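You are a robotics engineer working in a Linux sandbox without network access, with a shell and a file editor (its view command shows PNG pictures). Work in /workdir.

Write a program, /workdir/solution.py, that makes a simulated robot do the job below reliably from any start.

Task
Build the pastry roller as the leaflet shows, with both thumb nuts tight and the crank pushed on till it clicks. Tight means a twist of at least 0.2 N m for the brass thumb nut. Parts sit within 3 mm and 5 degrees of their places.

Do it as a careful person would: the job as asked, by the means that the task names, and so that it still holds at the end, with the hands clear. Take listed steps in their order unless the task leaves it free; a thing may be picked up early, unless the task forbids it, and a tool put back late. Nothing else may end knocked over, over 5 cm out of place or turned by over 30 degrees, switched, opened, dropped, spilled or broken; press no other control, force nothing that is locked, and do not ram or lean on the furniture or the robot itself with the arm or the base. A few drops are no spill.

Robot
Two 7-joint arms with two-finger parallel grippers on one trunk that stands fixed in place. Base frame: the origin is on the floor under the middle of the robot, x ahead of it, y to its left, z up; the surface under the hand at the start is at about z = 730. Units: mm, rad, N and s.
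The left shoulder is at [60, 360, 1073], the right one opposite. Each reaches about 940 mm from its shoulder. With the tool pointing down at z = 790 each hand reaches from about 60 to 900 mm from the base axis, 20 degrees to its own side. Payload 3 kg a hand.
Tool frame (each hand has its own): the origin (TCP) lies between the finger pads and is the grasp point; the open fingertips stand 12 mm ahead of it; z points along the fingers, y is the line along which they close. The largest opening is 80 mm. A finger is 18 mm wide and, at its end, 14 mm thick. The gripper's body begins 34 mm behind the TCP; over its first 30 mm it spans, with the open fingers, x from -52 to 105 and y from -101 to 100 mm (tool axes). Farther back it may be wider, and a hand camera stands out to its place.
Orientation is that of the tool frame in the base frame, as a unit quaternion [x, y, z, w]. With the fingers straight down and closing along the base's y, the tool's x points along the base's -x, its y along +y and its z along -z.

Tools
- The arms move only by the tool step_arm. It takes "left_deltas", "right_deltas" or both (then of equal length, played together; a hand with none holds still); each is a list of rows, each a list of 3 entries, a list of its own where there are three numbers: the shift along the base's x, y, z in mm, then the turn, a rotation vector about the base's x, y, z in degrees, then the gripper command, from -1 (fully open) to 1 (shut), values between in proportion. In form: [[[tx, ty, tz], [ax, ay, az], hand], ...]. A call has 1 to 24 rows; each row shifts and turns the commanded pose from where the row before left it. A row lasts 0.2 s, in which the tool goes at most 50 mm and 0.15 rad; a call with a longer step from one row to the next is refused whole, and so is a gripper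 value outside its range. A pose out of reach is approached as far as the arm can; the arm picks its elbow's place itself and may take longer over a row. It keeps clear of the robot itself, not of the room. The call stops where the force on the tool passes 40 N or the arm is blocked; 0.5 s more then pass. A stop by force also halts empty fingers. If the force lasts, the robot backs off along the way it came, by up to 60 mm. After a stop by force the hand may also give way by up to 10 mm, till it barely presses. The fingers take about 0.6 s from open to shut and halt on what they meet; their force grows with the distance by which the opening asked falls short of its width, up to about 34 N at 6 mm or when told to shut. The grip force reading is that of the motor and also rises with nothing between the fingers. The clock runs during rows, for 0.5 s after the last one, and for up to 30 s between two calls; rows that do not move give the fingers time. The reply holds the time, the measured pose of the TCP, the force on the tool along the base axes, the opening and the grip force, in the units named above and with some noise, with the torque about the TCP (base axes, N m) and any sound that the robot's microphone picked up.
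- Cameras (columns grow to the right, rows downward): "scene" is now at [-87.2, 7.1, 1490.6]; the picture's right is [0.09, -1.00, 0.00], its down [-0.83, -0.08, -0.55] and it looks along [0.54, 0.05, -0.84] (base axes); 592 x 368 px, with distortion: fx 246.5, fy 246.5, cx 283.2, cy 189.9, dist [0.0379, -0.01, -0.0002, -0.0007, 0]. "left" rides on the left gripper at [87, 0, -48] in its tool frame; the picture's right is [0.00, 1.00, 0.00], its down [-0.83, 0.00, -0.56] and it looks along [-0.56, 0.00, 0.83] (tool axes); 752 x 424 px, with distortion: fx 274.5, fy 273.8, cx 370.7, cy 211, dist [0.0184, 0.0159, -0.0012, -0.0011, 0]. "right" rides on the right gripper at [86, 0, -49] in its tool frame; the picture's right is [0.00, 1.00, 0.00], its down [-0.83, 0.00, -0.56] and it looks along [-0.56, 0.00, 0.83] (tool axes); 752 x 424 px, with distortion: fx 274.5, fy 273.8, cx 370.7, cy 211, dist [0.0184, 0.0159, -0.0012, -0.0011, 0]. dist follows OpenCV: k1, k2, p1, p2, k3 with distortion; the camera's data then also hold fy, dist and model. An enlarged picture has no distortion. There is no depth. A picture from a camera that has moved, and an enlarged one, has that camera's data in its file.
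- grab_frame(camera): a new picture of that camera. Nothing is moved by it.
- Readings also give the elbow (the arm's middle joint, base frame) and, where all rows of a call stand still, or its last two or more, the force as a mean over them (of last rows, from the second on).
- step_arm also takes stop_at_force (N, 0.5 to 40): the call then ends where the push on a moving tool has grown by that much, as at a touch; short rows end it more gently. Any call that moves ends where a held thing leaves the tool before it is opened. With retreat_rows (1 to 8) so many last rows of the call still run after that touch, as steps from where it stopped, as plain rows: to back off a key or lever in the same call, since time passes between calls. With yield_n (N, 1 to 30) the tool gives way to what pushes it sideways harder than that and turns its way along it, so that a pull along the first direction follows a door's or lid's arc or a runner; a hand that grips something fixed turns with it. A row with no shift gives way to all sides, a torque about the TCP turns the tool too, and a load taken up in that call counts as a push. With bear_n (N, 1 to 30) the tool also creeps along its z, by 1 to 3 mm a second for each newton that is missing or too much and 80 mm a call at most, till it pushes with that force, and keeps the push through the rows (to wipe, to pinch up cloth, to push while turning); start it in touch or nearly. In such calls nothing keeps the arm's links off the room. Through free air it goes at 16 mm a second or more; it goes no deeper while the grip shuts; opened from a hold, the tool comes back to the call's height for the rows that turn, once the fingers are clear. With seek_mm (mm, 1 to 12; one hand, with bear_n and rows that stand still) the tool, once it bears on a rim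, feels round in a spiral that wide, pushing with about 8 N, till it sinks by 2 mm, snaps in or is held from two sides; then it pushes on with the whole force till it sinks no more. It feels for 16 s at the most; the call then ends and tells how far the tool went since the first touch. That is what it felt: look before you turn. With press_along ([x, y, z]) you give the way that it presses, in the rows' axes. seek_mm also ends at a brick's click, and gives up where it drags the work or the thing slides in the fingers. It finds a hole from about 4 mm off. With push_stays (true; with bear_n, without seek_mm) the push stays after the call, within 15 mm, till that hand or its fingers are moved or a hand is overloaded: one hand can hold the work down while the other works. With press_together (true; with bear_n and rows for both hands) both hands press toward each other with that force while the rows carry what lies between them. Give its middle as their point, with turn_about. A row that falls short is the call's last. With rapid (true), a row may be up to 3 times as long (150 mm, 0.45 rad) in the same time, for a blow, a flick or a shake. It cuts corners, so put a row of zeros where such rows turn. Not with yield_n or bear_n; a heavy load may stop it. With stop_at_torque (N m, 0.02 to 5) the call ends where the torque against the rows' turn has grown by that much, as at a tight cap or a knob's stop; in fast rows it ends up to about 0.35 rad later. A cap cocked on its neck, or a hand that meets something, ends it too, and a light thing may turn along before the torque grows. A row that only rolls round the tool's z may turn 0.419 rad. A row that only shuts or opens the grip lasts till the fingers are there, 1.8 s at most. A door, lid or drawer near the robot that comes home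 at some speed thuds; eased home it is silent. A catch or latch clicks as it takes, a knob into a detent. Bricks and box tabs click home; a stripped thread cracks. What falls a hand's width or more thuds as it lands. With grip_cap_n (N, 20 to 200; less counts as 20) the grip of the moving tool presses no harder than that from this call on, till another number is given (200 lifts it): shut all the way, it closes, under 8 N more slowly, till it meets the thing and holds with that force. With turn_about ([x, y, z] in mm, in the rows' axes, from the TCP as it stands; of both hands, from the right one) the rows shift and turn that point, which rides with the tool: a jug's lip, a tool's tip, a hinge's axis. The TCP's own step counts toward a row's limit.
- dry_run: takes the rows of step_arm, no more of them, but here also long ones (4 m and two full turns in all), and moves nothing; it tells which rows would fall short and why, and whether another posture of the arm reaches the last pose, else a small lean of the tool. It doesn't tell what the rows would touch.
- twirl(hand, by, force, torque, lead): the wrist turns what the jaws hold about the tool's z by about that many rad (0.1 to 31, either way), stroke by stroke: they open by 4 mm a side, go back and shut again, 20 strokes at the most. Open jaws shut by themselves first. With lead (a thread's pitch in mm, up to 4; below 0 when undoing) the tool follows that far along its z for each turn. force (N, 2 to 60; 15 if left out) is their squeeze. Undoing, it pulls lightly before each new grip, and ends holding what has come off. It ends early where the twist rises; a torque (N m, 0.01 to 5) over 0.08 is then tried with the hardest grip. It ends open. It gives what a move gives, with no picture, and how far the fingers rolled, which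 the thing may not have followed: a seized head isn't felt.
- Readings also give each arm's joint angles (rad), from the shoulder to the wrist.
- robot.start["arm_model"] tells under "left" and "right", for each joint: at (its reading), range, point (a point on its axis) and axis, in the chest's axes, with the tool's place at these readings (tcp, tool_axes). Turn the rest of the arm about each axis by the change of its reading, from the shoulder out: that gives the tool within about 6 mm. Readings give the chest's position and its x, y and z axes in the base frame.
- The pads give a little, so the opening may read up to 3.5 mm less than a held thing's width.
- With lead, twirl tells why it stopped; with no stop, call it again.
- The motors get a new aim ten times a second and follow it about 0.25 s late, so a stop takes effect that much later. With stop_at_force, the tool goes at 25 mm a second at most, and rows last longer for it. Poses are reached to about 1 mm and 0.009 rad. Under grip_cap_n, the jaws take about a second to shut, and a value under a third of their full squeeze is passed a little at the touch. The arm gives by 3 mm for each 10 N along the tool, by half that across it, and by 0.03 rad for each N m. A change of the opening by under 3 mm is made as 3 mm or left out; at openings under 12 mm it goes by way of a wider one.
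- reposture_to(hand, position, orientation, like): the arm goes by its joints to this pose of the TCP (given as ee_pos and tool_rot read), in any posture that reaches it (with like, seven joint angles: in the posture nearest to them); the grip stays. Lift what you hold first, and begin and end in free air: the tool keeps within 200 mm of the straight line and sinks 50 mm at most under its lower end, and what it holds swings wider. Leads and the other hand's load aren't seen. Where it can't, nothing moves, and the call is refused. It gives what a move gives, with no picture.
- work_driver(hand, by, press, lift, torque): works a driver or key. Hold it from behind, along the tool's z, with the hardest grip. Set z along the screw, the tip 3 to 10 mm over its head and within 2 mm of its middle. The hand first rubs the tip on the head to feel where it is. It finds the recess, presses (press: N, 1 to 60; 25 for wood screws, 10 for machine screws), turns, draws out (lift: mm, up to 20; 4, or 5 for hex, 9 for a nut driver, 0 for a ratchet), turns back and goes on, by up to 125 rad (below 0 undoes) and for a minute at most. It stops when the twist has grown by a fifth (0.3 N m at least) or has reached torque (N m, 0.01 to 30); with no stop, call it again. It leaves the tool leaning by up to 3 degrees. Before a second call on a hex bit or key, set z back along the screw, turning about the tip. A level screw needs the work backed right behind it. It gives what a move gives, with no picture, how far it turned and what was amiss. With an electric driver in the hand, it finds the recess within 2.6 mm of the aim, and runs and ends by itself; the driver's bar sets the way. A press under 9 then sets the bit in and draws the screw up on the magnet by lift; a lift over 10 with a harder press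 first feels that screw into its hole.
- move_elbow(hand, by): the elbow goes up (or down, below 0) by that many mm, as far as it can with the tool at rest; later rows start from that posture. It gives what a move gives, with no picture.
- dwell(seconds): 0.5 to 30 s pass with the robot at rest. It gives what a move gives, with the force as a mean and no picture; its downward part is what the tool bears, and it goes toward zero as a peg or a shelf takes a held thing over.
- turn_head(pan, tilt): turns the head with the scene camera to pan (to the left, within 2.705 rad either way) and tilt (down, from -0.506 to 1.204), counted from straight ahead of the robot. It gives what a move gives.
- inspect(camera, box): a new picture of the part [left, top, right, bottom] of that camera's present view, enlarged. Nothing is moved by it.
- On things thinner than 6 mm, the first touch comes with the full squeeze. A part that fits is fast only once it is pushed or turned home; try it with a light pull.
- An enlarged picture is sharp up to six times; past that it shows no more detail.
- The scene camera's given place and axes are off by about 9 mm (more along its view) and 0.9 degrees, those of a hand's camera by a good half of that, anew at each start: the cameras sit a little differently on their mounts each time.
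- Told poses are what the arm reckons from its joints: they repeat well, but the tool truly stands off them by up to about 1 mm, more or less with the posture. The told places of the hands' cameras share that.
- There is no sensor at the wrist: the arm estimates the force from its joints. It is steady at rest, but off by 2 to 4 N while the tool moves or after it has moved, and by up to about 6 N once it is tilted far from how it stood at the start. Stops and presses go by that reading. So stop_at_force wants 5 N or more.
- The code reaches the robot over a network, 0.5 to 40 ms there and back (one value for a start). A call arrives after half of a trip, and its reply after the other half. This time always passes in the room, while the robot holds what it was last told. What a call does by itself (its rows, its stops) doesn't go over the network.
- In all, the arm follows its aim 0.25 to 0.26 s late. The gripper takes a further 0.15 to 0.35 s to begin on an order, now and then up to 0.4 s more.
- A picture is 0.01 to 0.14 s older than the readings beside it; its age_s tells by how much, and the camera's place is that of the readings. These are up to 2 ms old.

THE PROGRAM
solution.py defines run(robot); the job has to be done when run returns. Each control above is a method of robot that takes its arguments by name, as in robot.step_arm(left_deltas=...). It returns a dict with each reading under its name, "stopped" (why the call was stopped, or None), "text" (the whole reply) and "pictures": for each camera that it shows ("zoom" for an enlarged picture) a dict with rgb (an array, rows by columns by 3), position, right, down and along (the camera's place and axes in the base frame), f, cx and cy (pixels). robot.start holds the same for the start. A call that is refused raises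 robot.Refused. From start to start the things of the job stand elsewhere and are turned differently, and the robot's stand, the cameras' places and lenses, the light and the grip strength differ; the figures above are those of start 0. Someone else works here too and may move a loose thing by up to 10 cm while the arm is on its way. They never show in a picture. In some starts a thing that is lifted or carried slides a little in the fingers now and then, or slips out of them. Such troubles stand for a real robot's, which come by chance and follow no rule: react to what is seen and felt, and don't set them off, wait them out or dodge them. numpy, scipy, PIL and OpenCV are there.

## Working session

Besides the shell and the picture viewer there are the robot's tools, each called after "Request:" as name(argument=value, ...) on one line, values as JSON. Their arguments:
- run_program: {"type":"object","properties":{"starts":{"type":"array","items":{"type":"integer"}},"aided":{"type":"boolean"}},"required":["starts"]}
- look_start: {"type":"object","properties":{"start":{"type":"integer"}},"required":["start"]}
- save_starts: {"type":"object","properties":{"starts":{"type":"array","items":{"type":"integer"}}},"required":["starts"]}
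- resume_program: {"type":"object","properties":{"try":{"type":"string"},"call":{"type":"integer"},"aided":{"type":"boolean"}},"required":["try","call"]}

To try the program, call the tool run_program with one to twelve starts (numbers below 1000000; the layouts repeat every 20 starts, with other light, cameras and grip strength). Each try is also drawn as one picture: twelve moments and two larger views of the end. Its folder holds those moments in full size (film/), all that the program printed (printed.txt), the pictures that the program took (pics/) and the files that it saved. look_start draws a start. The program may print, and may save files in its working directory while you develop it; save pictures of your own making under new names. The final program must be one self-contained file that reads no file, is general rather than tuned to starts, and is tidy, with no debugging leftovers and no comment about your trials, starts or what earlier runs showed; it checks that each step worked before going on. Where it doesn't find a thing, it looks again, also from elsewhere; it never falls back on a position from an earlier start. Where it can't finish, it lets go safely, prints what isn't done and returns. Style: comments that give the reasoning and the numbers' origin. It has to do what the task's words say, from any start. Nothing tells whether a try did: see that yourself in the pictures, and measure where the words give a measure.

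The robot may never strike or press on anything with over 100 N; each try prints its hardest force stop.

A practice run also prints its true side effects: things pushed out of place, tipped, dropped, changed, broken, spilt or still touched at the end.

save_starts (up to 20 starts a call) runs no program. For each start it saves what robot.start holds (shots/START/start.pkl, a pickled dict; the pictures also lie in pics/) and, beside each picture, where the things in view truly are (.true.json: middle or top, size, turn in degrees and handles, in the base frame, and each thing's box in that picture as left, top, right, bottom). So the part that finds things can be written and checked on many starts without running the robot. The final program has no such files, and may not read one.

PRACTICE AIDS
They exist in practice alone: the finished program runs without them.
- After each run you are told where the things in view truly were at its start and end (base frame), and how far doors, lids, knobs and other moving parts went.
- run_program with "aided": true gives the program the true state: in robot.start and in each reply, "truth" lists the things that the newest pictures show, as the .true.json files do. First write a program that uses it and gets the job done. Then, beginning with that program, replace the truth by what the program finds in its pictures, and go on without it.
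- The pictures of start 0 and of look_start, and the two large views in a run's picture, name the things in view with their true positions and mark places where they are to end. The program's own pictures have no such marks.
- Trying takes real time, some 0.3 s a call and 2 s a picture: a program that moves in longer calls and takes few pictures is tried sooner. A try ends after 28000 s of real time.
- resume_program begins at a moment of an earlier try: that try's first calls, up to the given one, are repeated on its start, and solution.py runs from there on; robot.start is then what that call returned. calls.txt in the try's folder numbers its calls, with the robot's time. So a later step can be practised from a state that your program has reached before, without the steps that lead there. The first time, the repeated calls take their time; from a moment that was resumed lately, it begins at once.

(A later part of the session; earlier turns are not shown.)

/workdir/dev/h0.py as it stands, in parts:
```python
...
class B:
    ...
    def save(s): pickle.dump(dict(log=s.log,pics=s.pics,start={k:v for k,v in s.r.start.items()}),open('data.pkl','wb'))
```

View /workdir/runs/039_start146/film.png

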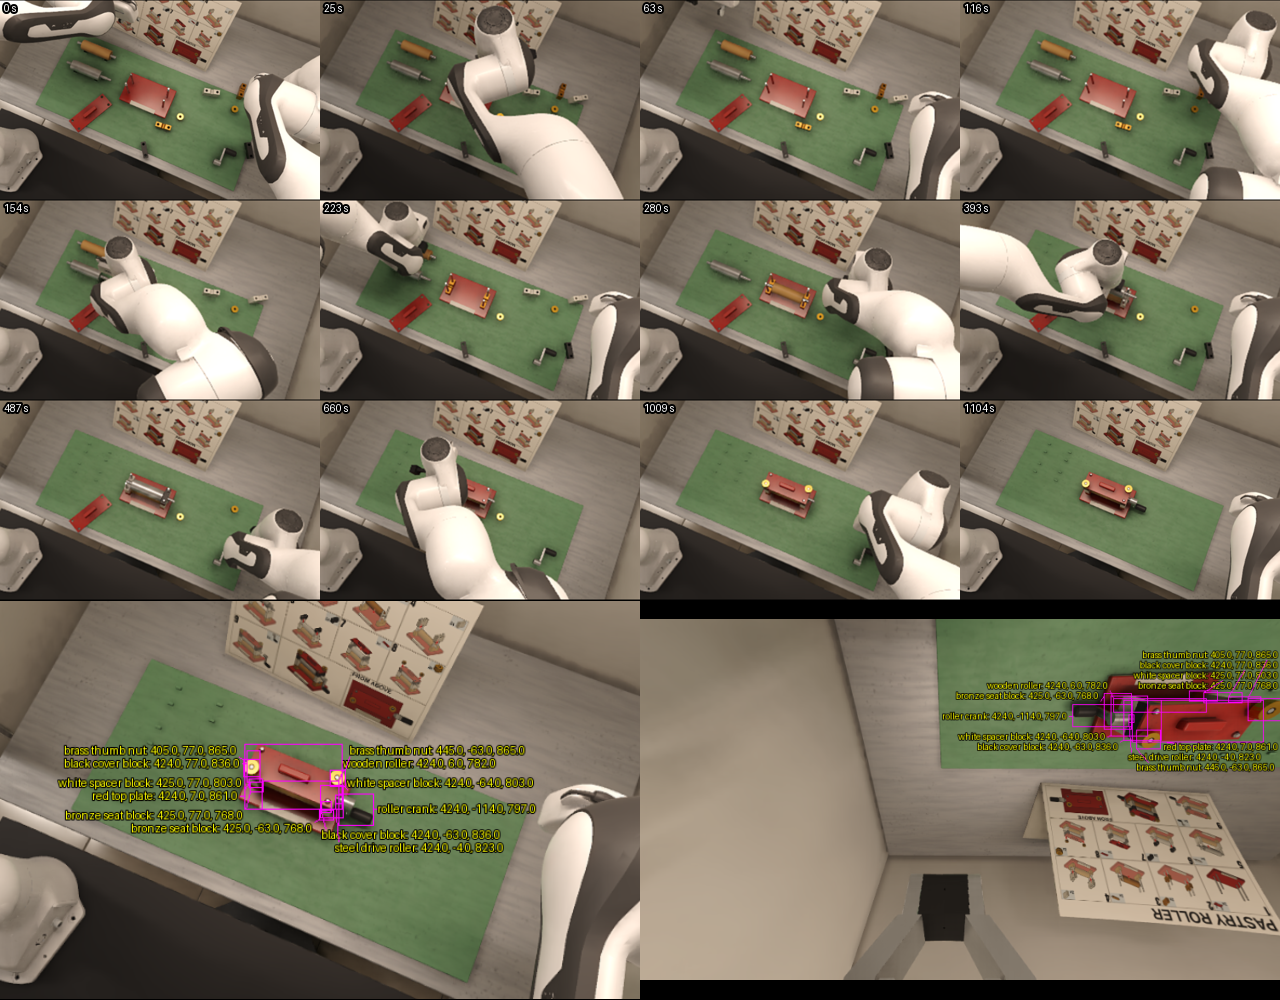

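Request:
run_program(starts=[151,152,153,154])

```text
start 151: the program ran to its end; ended at 1248 s after 592 calls; force stops 0; side effects: none; picture: runs/040_start151/film.png
truly, at the start (base frame, mm): bronze seat block middle [736.0, -87.0, 752.0], turned -38.0 degrees; bronze seat block middle [722.0, -6.0, 752.0], turned 45.0 degrees; white spacer block middle [608.0, -401.0, 759.0], turned 87.0 degrees; white spacer block middle [497.0, -152.0, 759.0], turned 160.0 degrees; black cover block middle [424.0, -35.0, 749.0], turned 65.0 degrees; black cover block middle [608.0, -332.0, 751.0], turned -56.0 degrees; wooden roller middle [711.0, 262.0, 758.0], turned -180.0 degrees; steel drive roller middle [621.0, 251.0, 758.0], turned 180.0 degrees; red top plate middle [495.0, 329.0, 750.0], turned -112.0 degrees; brass thumb nut middle [435.0, -312.0, 748.0], turned 52.0 degrees; brass thumb nut middle [758.0, -362.0, 748.0], turned -20.0 degrees; roller crank middle [522.0, -341.0, 749.0], turned 0.0 degrees; roller base middle [625.0, 7.0, 806.0], turned -90.0 degrees; green prep board middle [595.0, -13.0, 737.0], turned -90.0 degrees
truly, at the end (base frame, mm): bronze seat block middle [626.0, -64.0, 768.0], turned -90.0 degrees; bronze seat block middle [626.0, 77.0, 768.0], turned 90.0 degrees; white spacer block middle [626.0, 77.0, 803.0], turned 90.0 degrees; white spacer block middle [626.0, -63.0, 803.0], turned 90.0 degrees; black cover block middle [625.0, 76.0, 836.0], turned -90.0 degrees; black cover block middle [625.0, -63.0, 836.0], turned -90.0 degrees; wooden roller middle [626.0, 6.0, 782.0], turned -180.0 degrees; steel drive roller middle [625.0, -3.0, 823.0], turned 180.0 degrees; red top plate middle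 [626.0, 6.0, 861.0], turned -90.0 degrees; brass thumb nut middle [645.0, -63.0, 865.0], turned -123.0 degrees; brass thumb nut middle [605.0, 77.0, 865.0], turned -111.0 degrees; roller crank middle [625.0, -113.0, 797.0], turned 179.0 degrees
Trying again: the bronze seat block has slipped out.
Trying again: the black cover block has slipped out.
The pastry roller is built.

start 152: the program ran to its end; ended at 1164 s after 525 calls; force stops 0; side effects: none; picture: runs/040_start152/film.png
truly, at the start (base frame, mm): bronze seat block middle [456.0, -246.0, 752.0], turned -101.0 degrees; bronze seat block middle [287.0, -116.0, 752.0], turned 82.0 degrees; white spacer block middle [513.0, -409.0, 751.0], turned 88.0 degrees; white spacer block middle [266.0, -50.0, 759.0], turned -164.0 degrees; black cover block middle [361.0, -161.0, 751.0], turned 111.0 degrees; black cover block middle [204.0, -121.0, 739.0], turned 173.0 degrees; wooden roller middle [511.0, 312.0, 758.0], turned 180.0 degrees; steel drive roller middle [421.0, 301.0, 758.0], turned 180.0 degrees; red top plate middle [253.0, 223.0, 750.0], turned -101.0 degrees; brass thumb nut middle [241.0, -227.0, 748.0], turned 170.0 degrees; brass thumb nut middle [530.0, -36.0, 748.0], turned -135.0 degrees; roller crank middle [321.0, -291.0, 749.0], turned 0.0 degrees; roller leaflet middle [714.0, 22.0, 863.0], turned -93.0 degrees; roller base middle [425.0, 57.0, 806.0], turned -90.0 degrees; green prep board middle [395.0, 37.0, 737.0], turned -90.0 degrees
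truly, at the end (base frame, mm): bronze seat block middle [424.0, 127.0, 768.0], turned 90.0 degrees; bronze seat block middle [424.0, -12.0, 768.0], turned 90.0 degrees; white spacer block middle [424.0, 128.0, 803.0], turned 90.0 degrees; white spacer block middle [425.0, -13.0, 803.0], turned -90.0 degrees; black cover block middle [425.0, -13.0, 836.0], turned -89.0 degrees; black cover block middle [424.0, 127.0, 836.0], turned 90.0 degrees; wooden roller middle [425.0, 57.0, 782.0], turned -180.0 degrees; steel drive roller middle [424.0, 46.0, 823.0], turned -180.0 degrees; red top plate middle [424.0, 58.0, 861.0], turned -89.0 degrees; brass thumb nut middle [445.0, -13.0, 865.0], turned 107.0 degrees; brass thumb nut middle [404.0, 127.0, 865.0], turned -168.0 degrees; roller crank middle [425.0, -63.0, 797.0], turned 1.0 degrees
The pastry roller is built.

start 153: the program ran to its end; ended at 1809 s after 920 calls; force stops 0; side effects: none; picture: runs/040_start153/film.png
truly, at the start (base frame, mm): bronze seat block middle [476.0, -141.0, 752.0], turned 142.0 degrees; bronze seat block middle [595.0, -141.0, 752.0], turned 177.0 degrees; white spacer block middle [609.0, -15.0, 759.0], turned 173.0 degrees; white spacer block middle [386.0, -125.0, 759.0], turned 79.0 degrees; black cover block middle [659.0, -328.0, 751.0], turned 58.0 degrees; black cover block middle [659.0, -424.0, 749.0], turned -140.0 degrees; wooden roller middle [611.0, 262.0, 758.0], turned 180.0 degrees; steel drive roller middle [521.0, 251.0, 758.0], turned 180.0 degrees; red top plate middle [358.0, 45.0, 750.0], turned 79.0 degrees; brass thumb nut middle [605.0, -247.0, 748.0], turned -167.0 degrees; brass thumb nut middle [501.0, -255.0,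 748.0], turned 90.0 degrees; roller crank middle [421.0, -341.0, 749.0], turned 0.0 degrees; roller base middle [525.0, 7.0, 806.0], turned -90.0 degrees; green prep board middle [495.0, -13.0, 737.0], turned -90.0 degrees; roller leaflet middle [811.0, 36.0, 863.0], turned -95.0 degrees
truly, at the end (base frame, mm): bronze seat block middle [524.0, 77.0, 768.0], turned 90.0 degrees; bronze seat block middle [525.0, -63.0, 768.0], turned -90.0 degrees; white spacer block middle [524.0, -62.0, 803.0], turned -90.0 degrees; white spacer block middle [524.0, 77.0, 803.0], turned -89.0 degrees; black cover block middle [525.0, -63.0, 836.0], turned 91.0 degrees; black cover block middle [524.0, 77.0, 836.0], turned -90.0 degrees; wooden roller middle [524.0, 7.0, 782.0], turned -180.0 degrees; steel drive roller middle [525.0, -4.0, 823.0], turned -180.0 degrees; red top plate middle [525.0, 6.0, 861.0], turned 90.0 degrees; brass thumb nut middle [545.0, -63.0, 865.0], turned 135.0 degrees; brass thumb nut middle [504.0, 77.0, 865.0], turned 168.0 degrees; roller crank middle [525.0, -113.0, 797.0], turned 178.0 degrees
Trying again: the white spacer block has slipped out.
Trying again: the white spacer block isn't seen clearly where it was.
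Trying again: the white spacer block isn't seen clearly where it was.
Trying again: the white spacer block doesn't lie as it did.
Trying again: the white spacer block isn't seen clearly where it was.
Trying again: the white spacer block doesn't lie as it did.
Trying again: the white spacer block doesn't lie as it did.
Trying again: the white spacer block isn't seen clearly where it was.
Trying again: the white spacer block isn't seen clearly where it was.
Trying again: the white spacer block isn't seen clearly where it was.
The pastry roller is built.

start 154: the program ran to its end; ended at 1153 s after 523 calls; force stops 0; side effects: none; picture: runs/040_start154/film.png
truly, at the start (base frame, mm): bronze seat block middle [286.0, -130.0, 752.0], turned -54.0 degrees; bronze seat block middle [473.0, -205.0, 752.0], turned 14.0 degrees; white spacer block middle [452.0, -461.0, 759.0], turned -81.0 degrees; white spacer block middle [220.0, -195.0, 757.0], turned 119.0 degrees; black cover block middle [302.0, -284.0, 751.0], turned -151.0 degrees; black cover block middle [523.0, -154.0, 751.0], turned -28.0 degrees; wooden roller middle [511.0, 212.0, 758.0], turned -180.0 degrees; steel drive roller middle [421.0, 201.0, 758.0], turned 180.0 degrees; red top plate middle [269.0, 37.0, 750.0], turned 81.0 degrees; brass thumb nut middle [478.0, -386.0, 748.0], turned 46.0 degrees; brass thumb nut middle [415.0, -299.0, 748.0], turned -159.0 degrees; roller crank middle [322.0, -391.0, 749.0], turned 0.0 degrees; roller base middle [425.0, -43.0, 806.0], turned -90.0 degrees; green prep board middle [395.0, -63.0, 737.0], turned -90.0 degrees; roller leaflet middle [686.0, -144.0, 863.0], turned -88.0 degrees
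truly, at the end (base frame, mm): bronze seat block middle [424.0, -113.0, 768.0], turned 90.0 degrees; bronze seat block middle [425.0, 27.0, 768.0], turned 90.0 degrees; white spacer block middle [424.0, 28.0, 803.0], turned -90.0 degrees; white spacer block middle [424.0, -113.0, 803.0], turned 89.0 degrees; black cover block middle [424.0, -112.0, 836.0], turned 90.0 degrees; black cover block middle [424.0, 28.0, 836.0], turned 90.0 degrees; wooden roller middle [424.0, -43.0, 782.0], turned 180.0 degrees; steel drive roller middle [424.0, -52.0, 823.0], turned -180.0 degrees; red top plate middle [424.0, -43.0, 861.0], turned 90.0 degrees; brass thumb nut middle [404.0, 27.0, 865.0], turned 44.0 degrees; brass thumb nut middle [444.0, -113.0, 865.0], turned -74.0 degrees; roller crank middle [424.0, -162.0, 797.0], turned 0.0 degrees
The pastry roller is built.
```

```bash
cd /workdir; cmp solution.py runs/040_start153/solution.py && cmp solution.py runs/039_start143/solution.py && echo "same file"; ls runs/040_start153/film; python - <<'EOF'
import glob,json,numpy as np
from PIL import Image, ImageDraw
fs=sorted(glob.glob('/workdir/runs/040_start153/pics/*.png')); print(len(fs), fs[60:62])
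F=sorted(glob.glob('/workdir/runs/040_start153/film/*.png'))
ims=[Image.open(f).convert('RGB').resize((640,400)) for f in F[6:10]]
M=Image.new('RGB',(1280,800))
for k,i in enumerate(ims): M.paste(i,(k%2*640,k//2*400))
M.save('/tmp/m153.png')
EOF
```

```text
same file
00_0s.png
01_40s.png
02_88s.png
03_168s.png
04_239s.png
05_333s.png
06_565s.png
07_806s.png
08_1007s.png
09_1180s.png
10_1511s.png
11_1809s.png
292 ['/workdir/runs/040_start153/pics/214_zoom.png', '/workdir/runs/040_start153/pics/218_zoom.png']
```

View /tmp/m153.png

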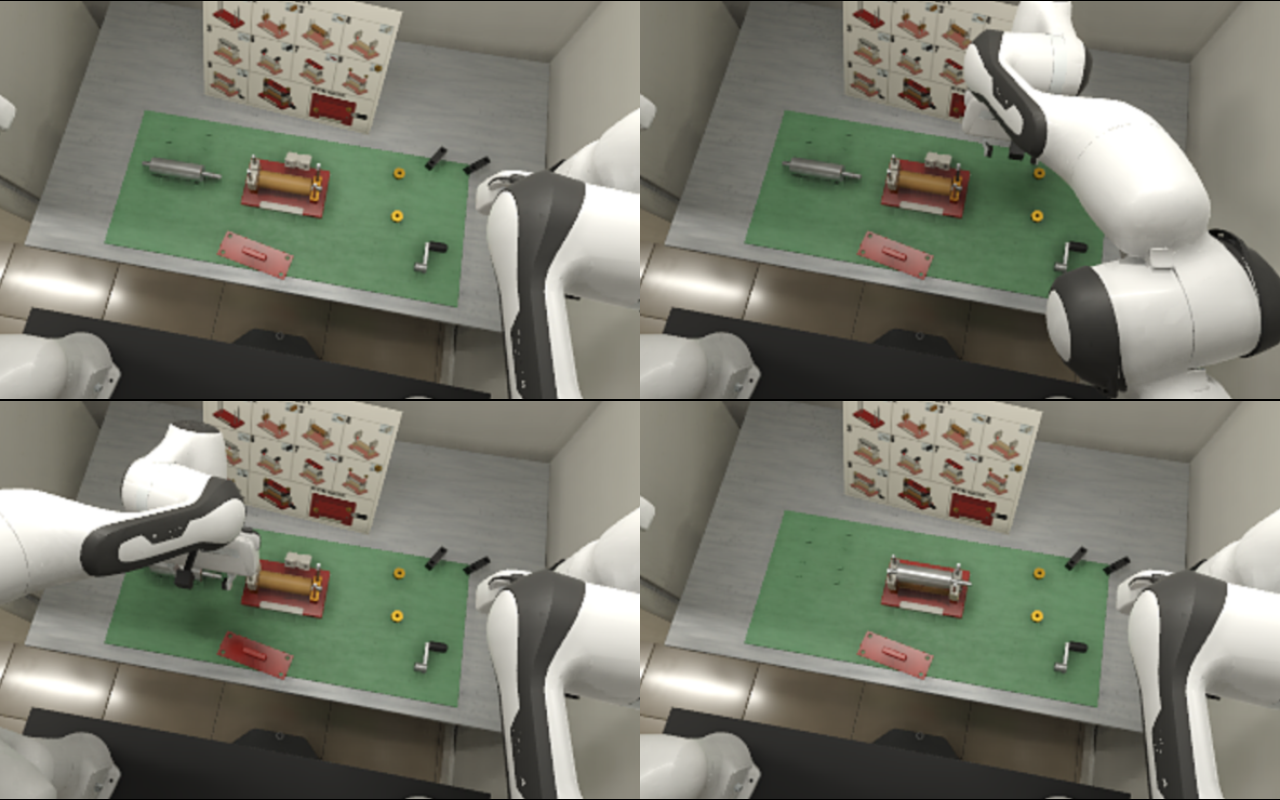

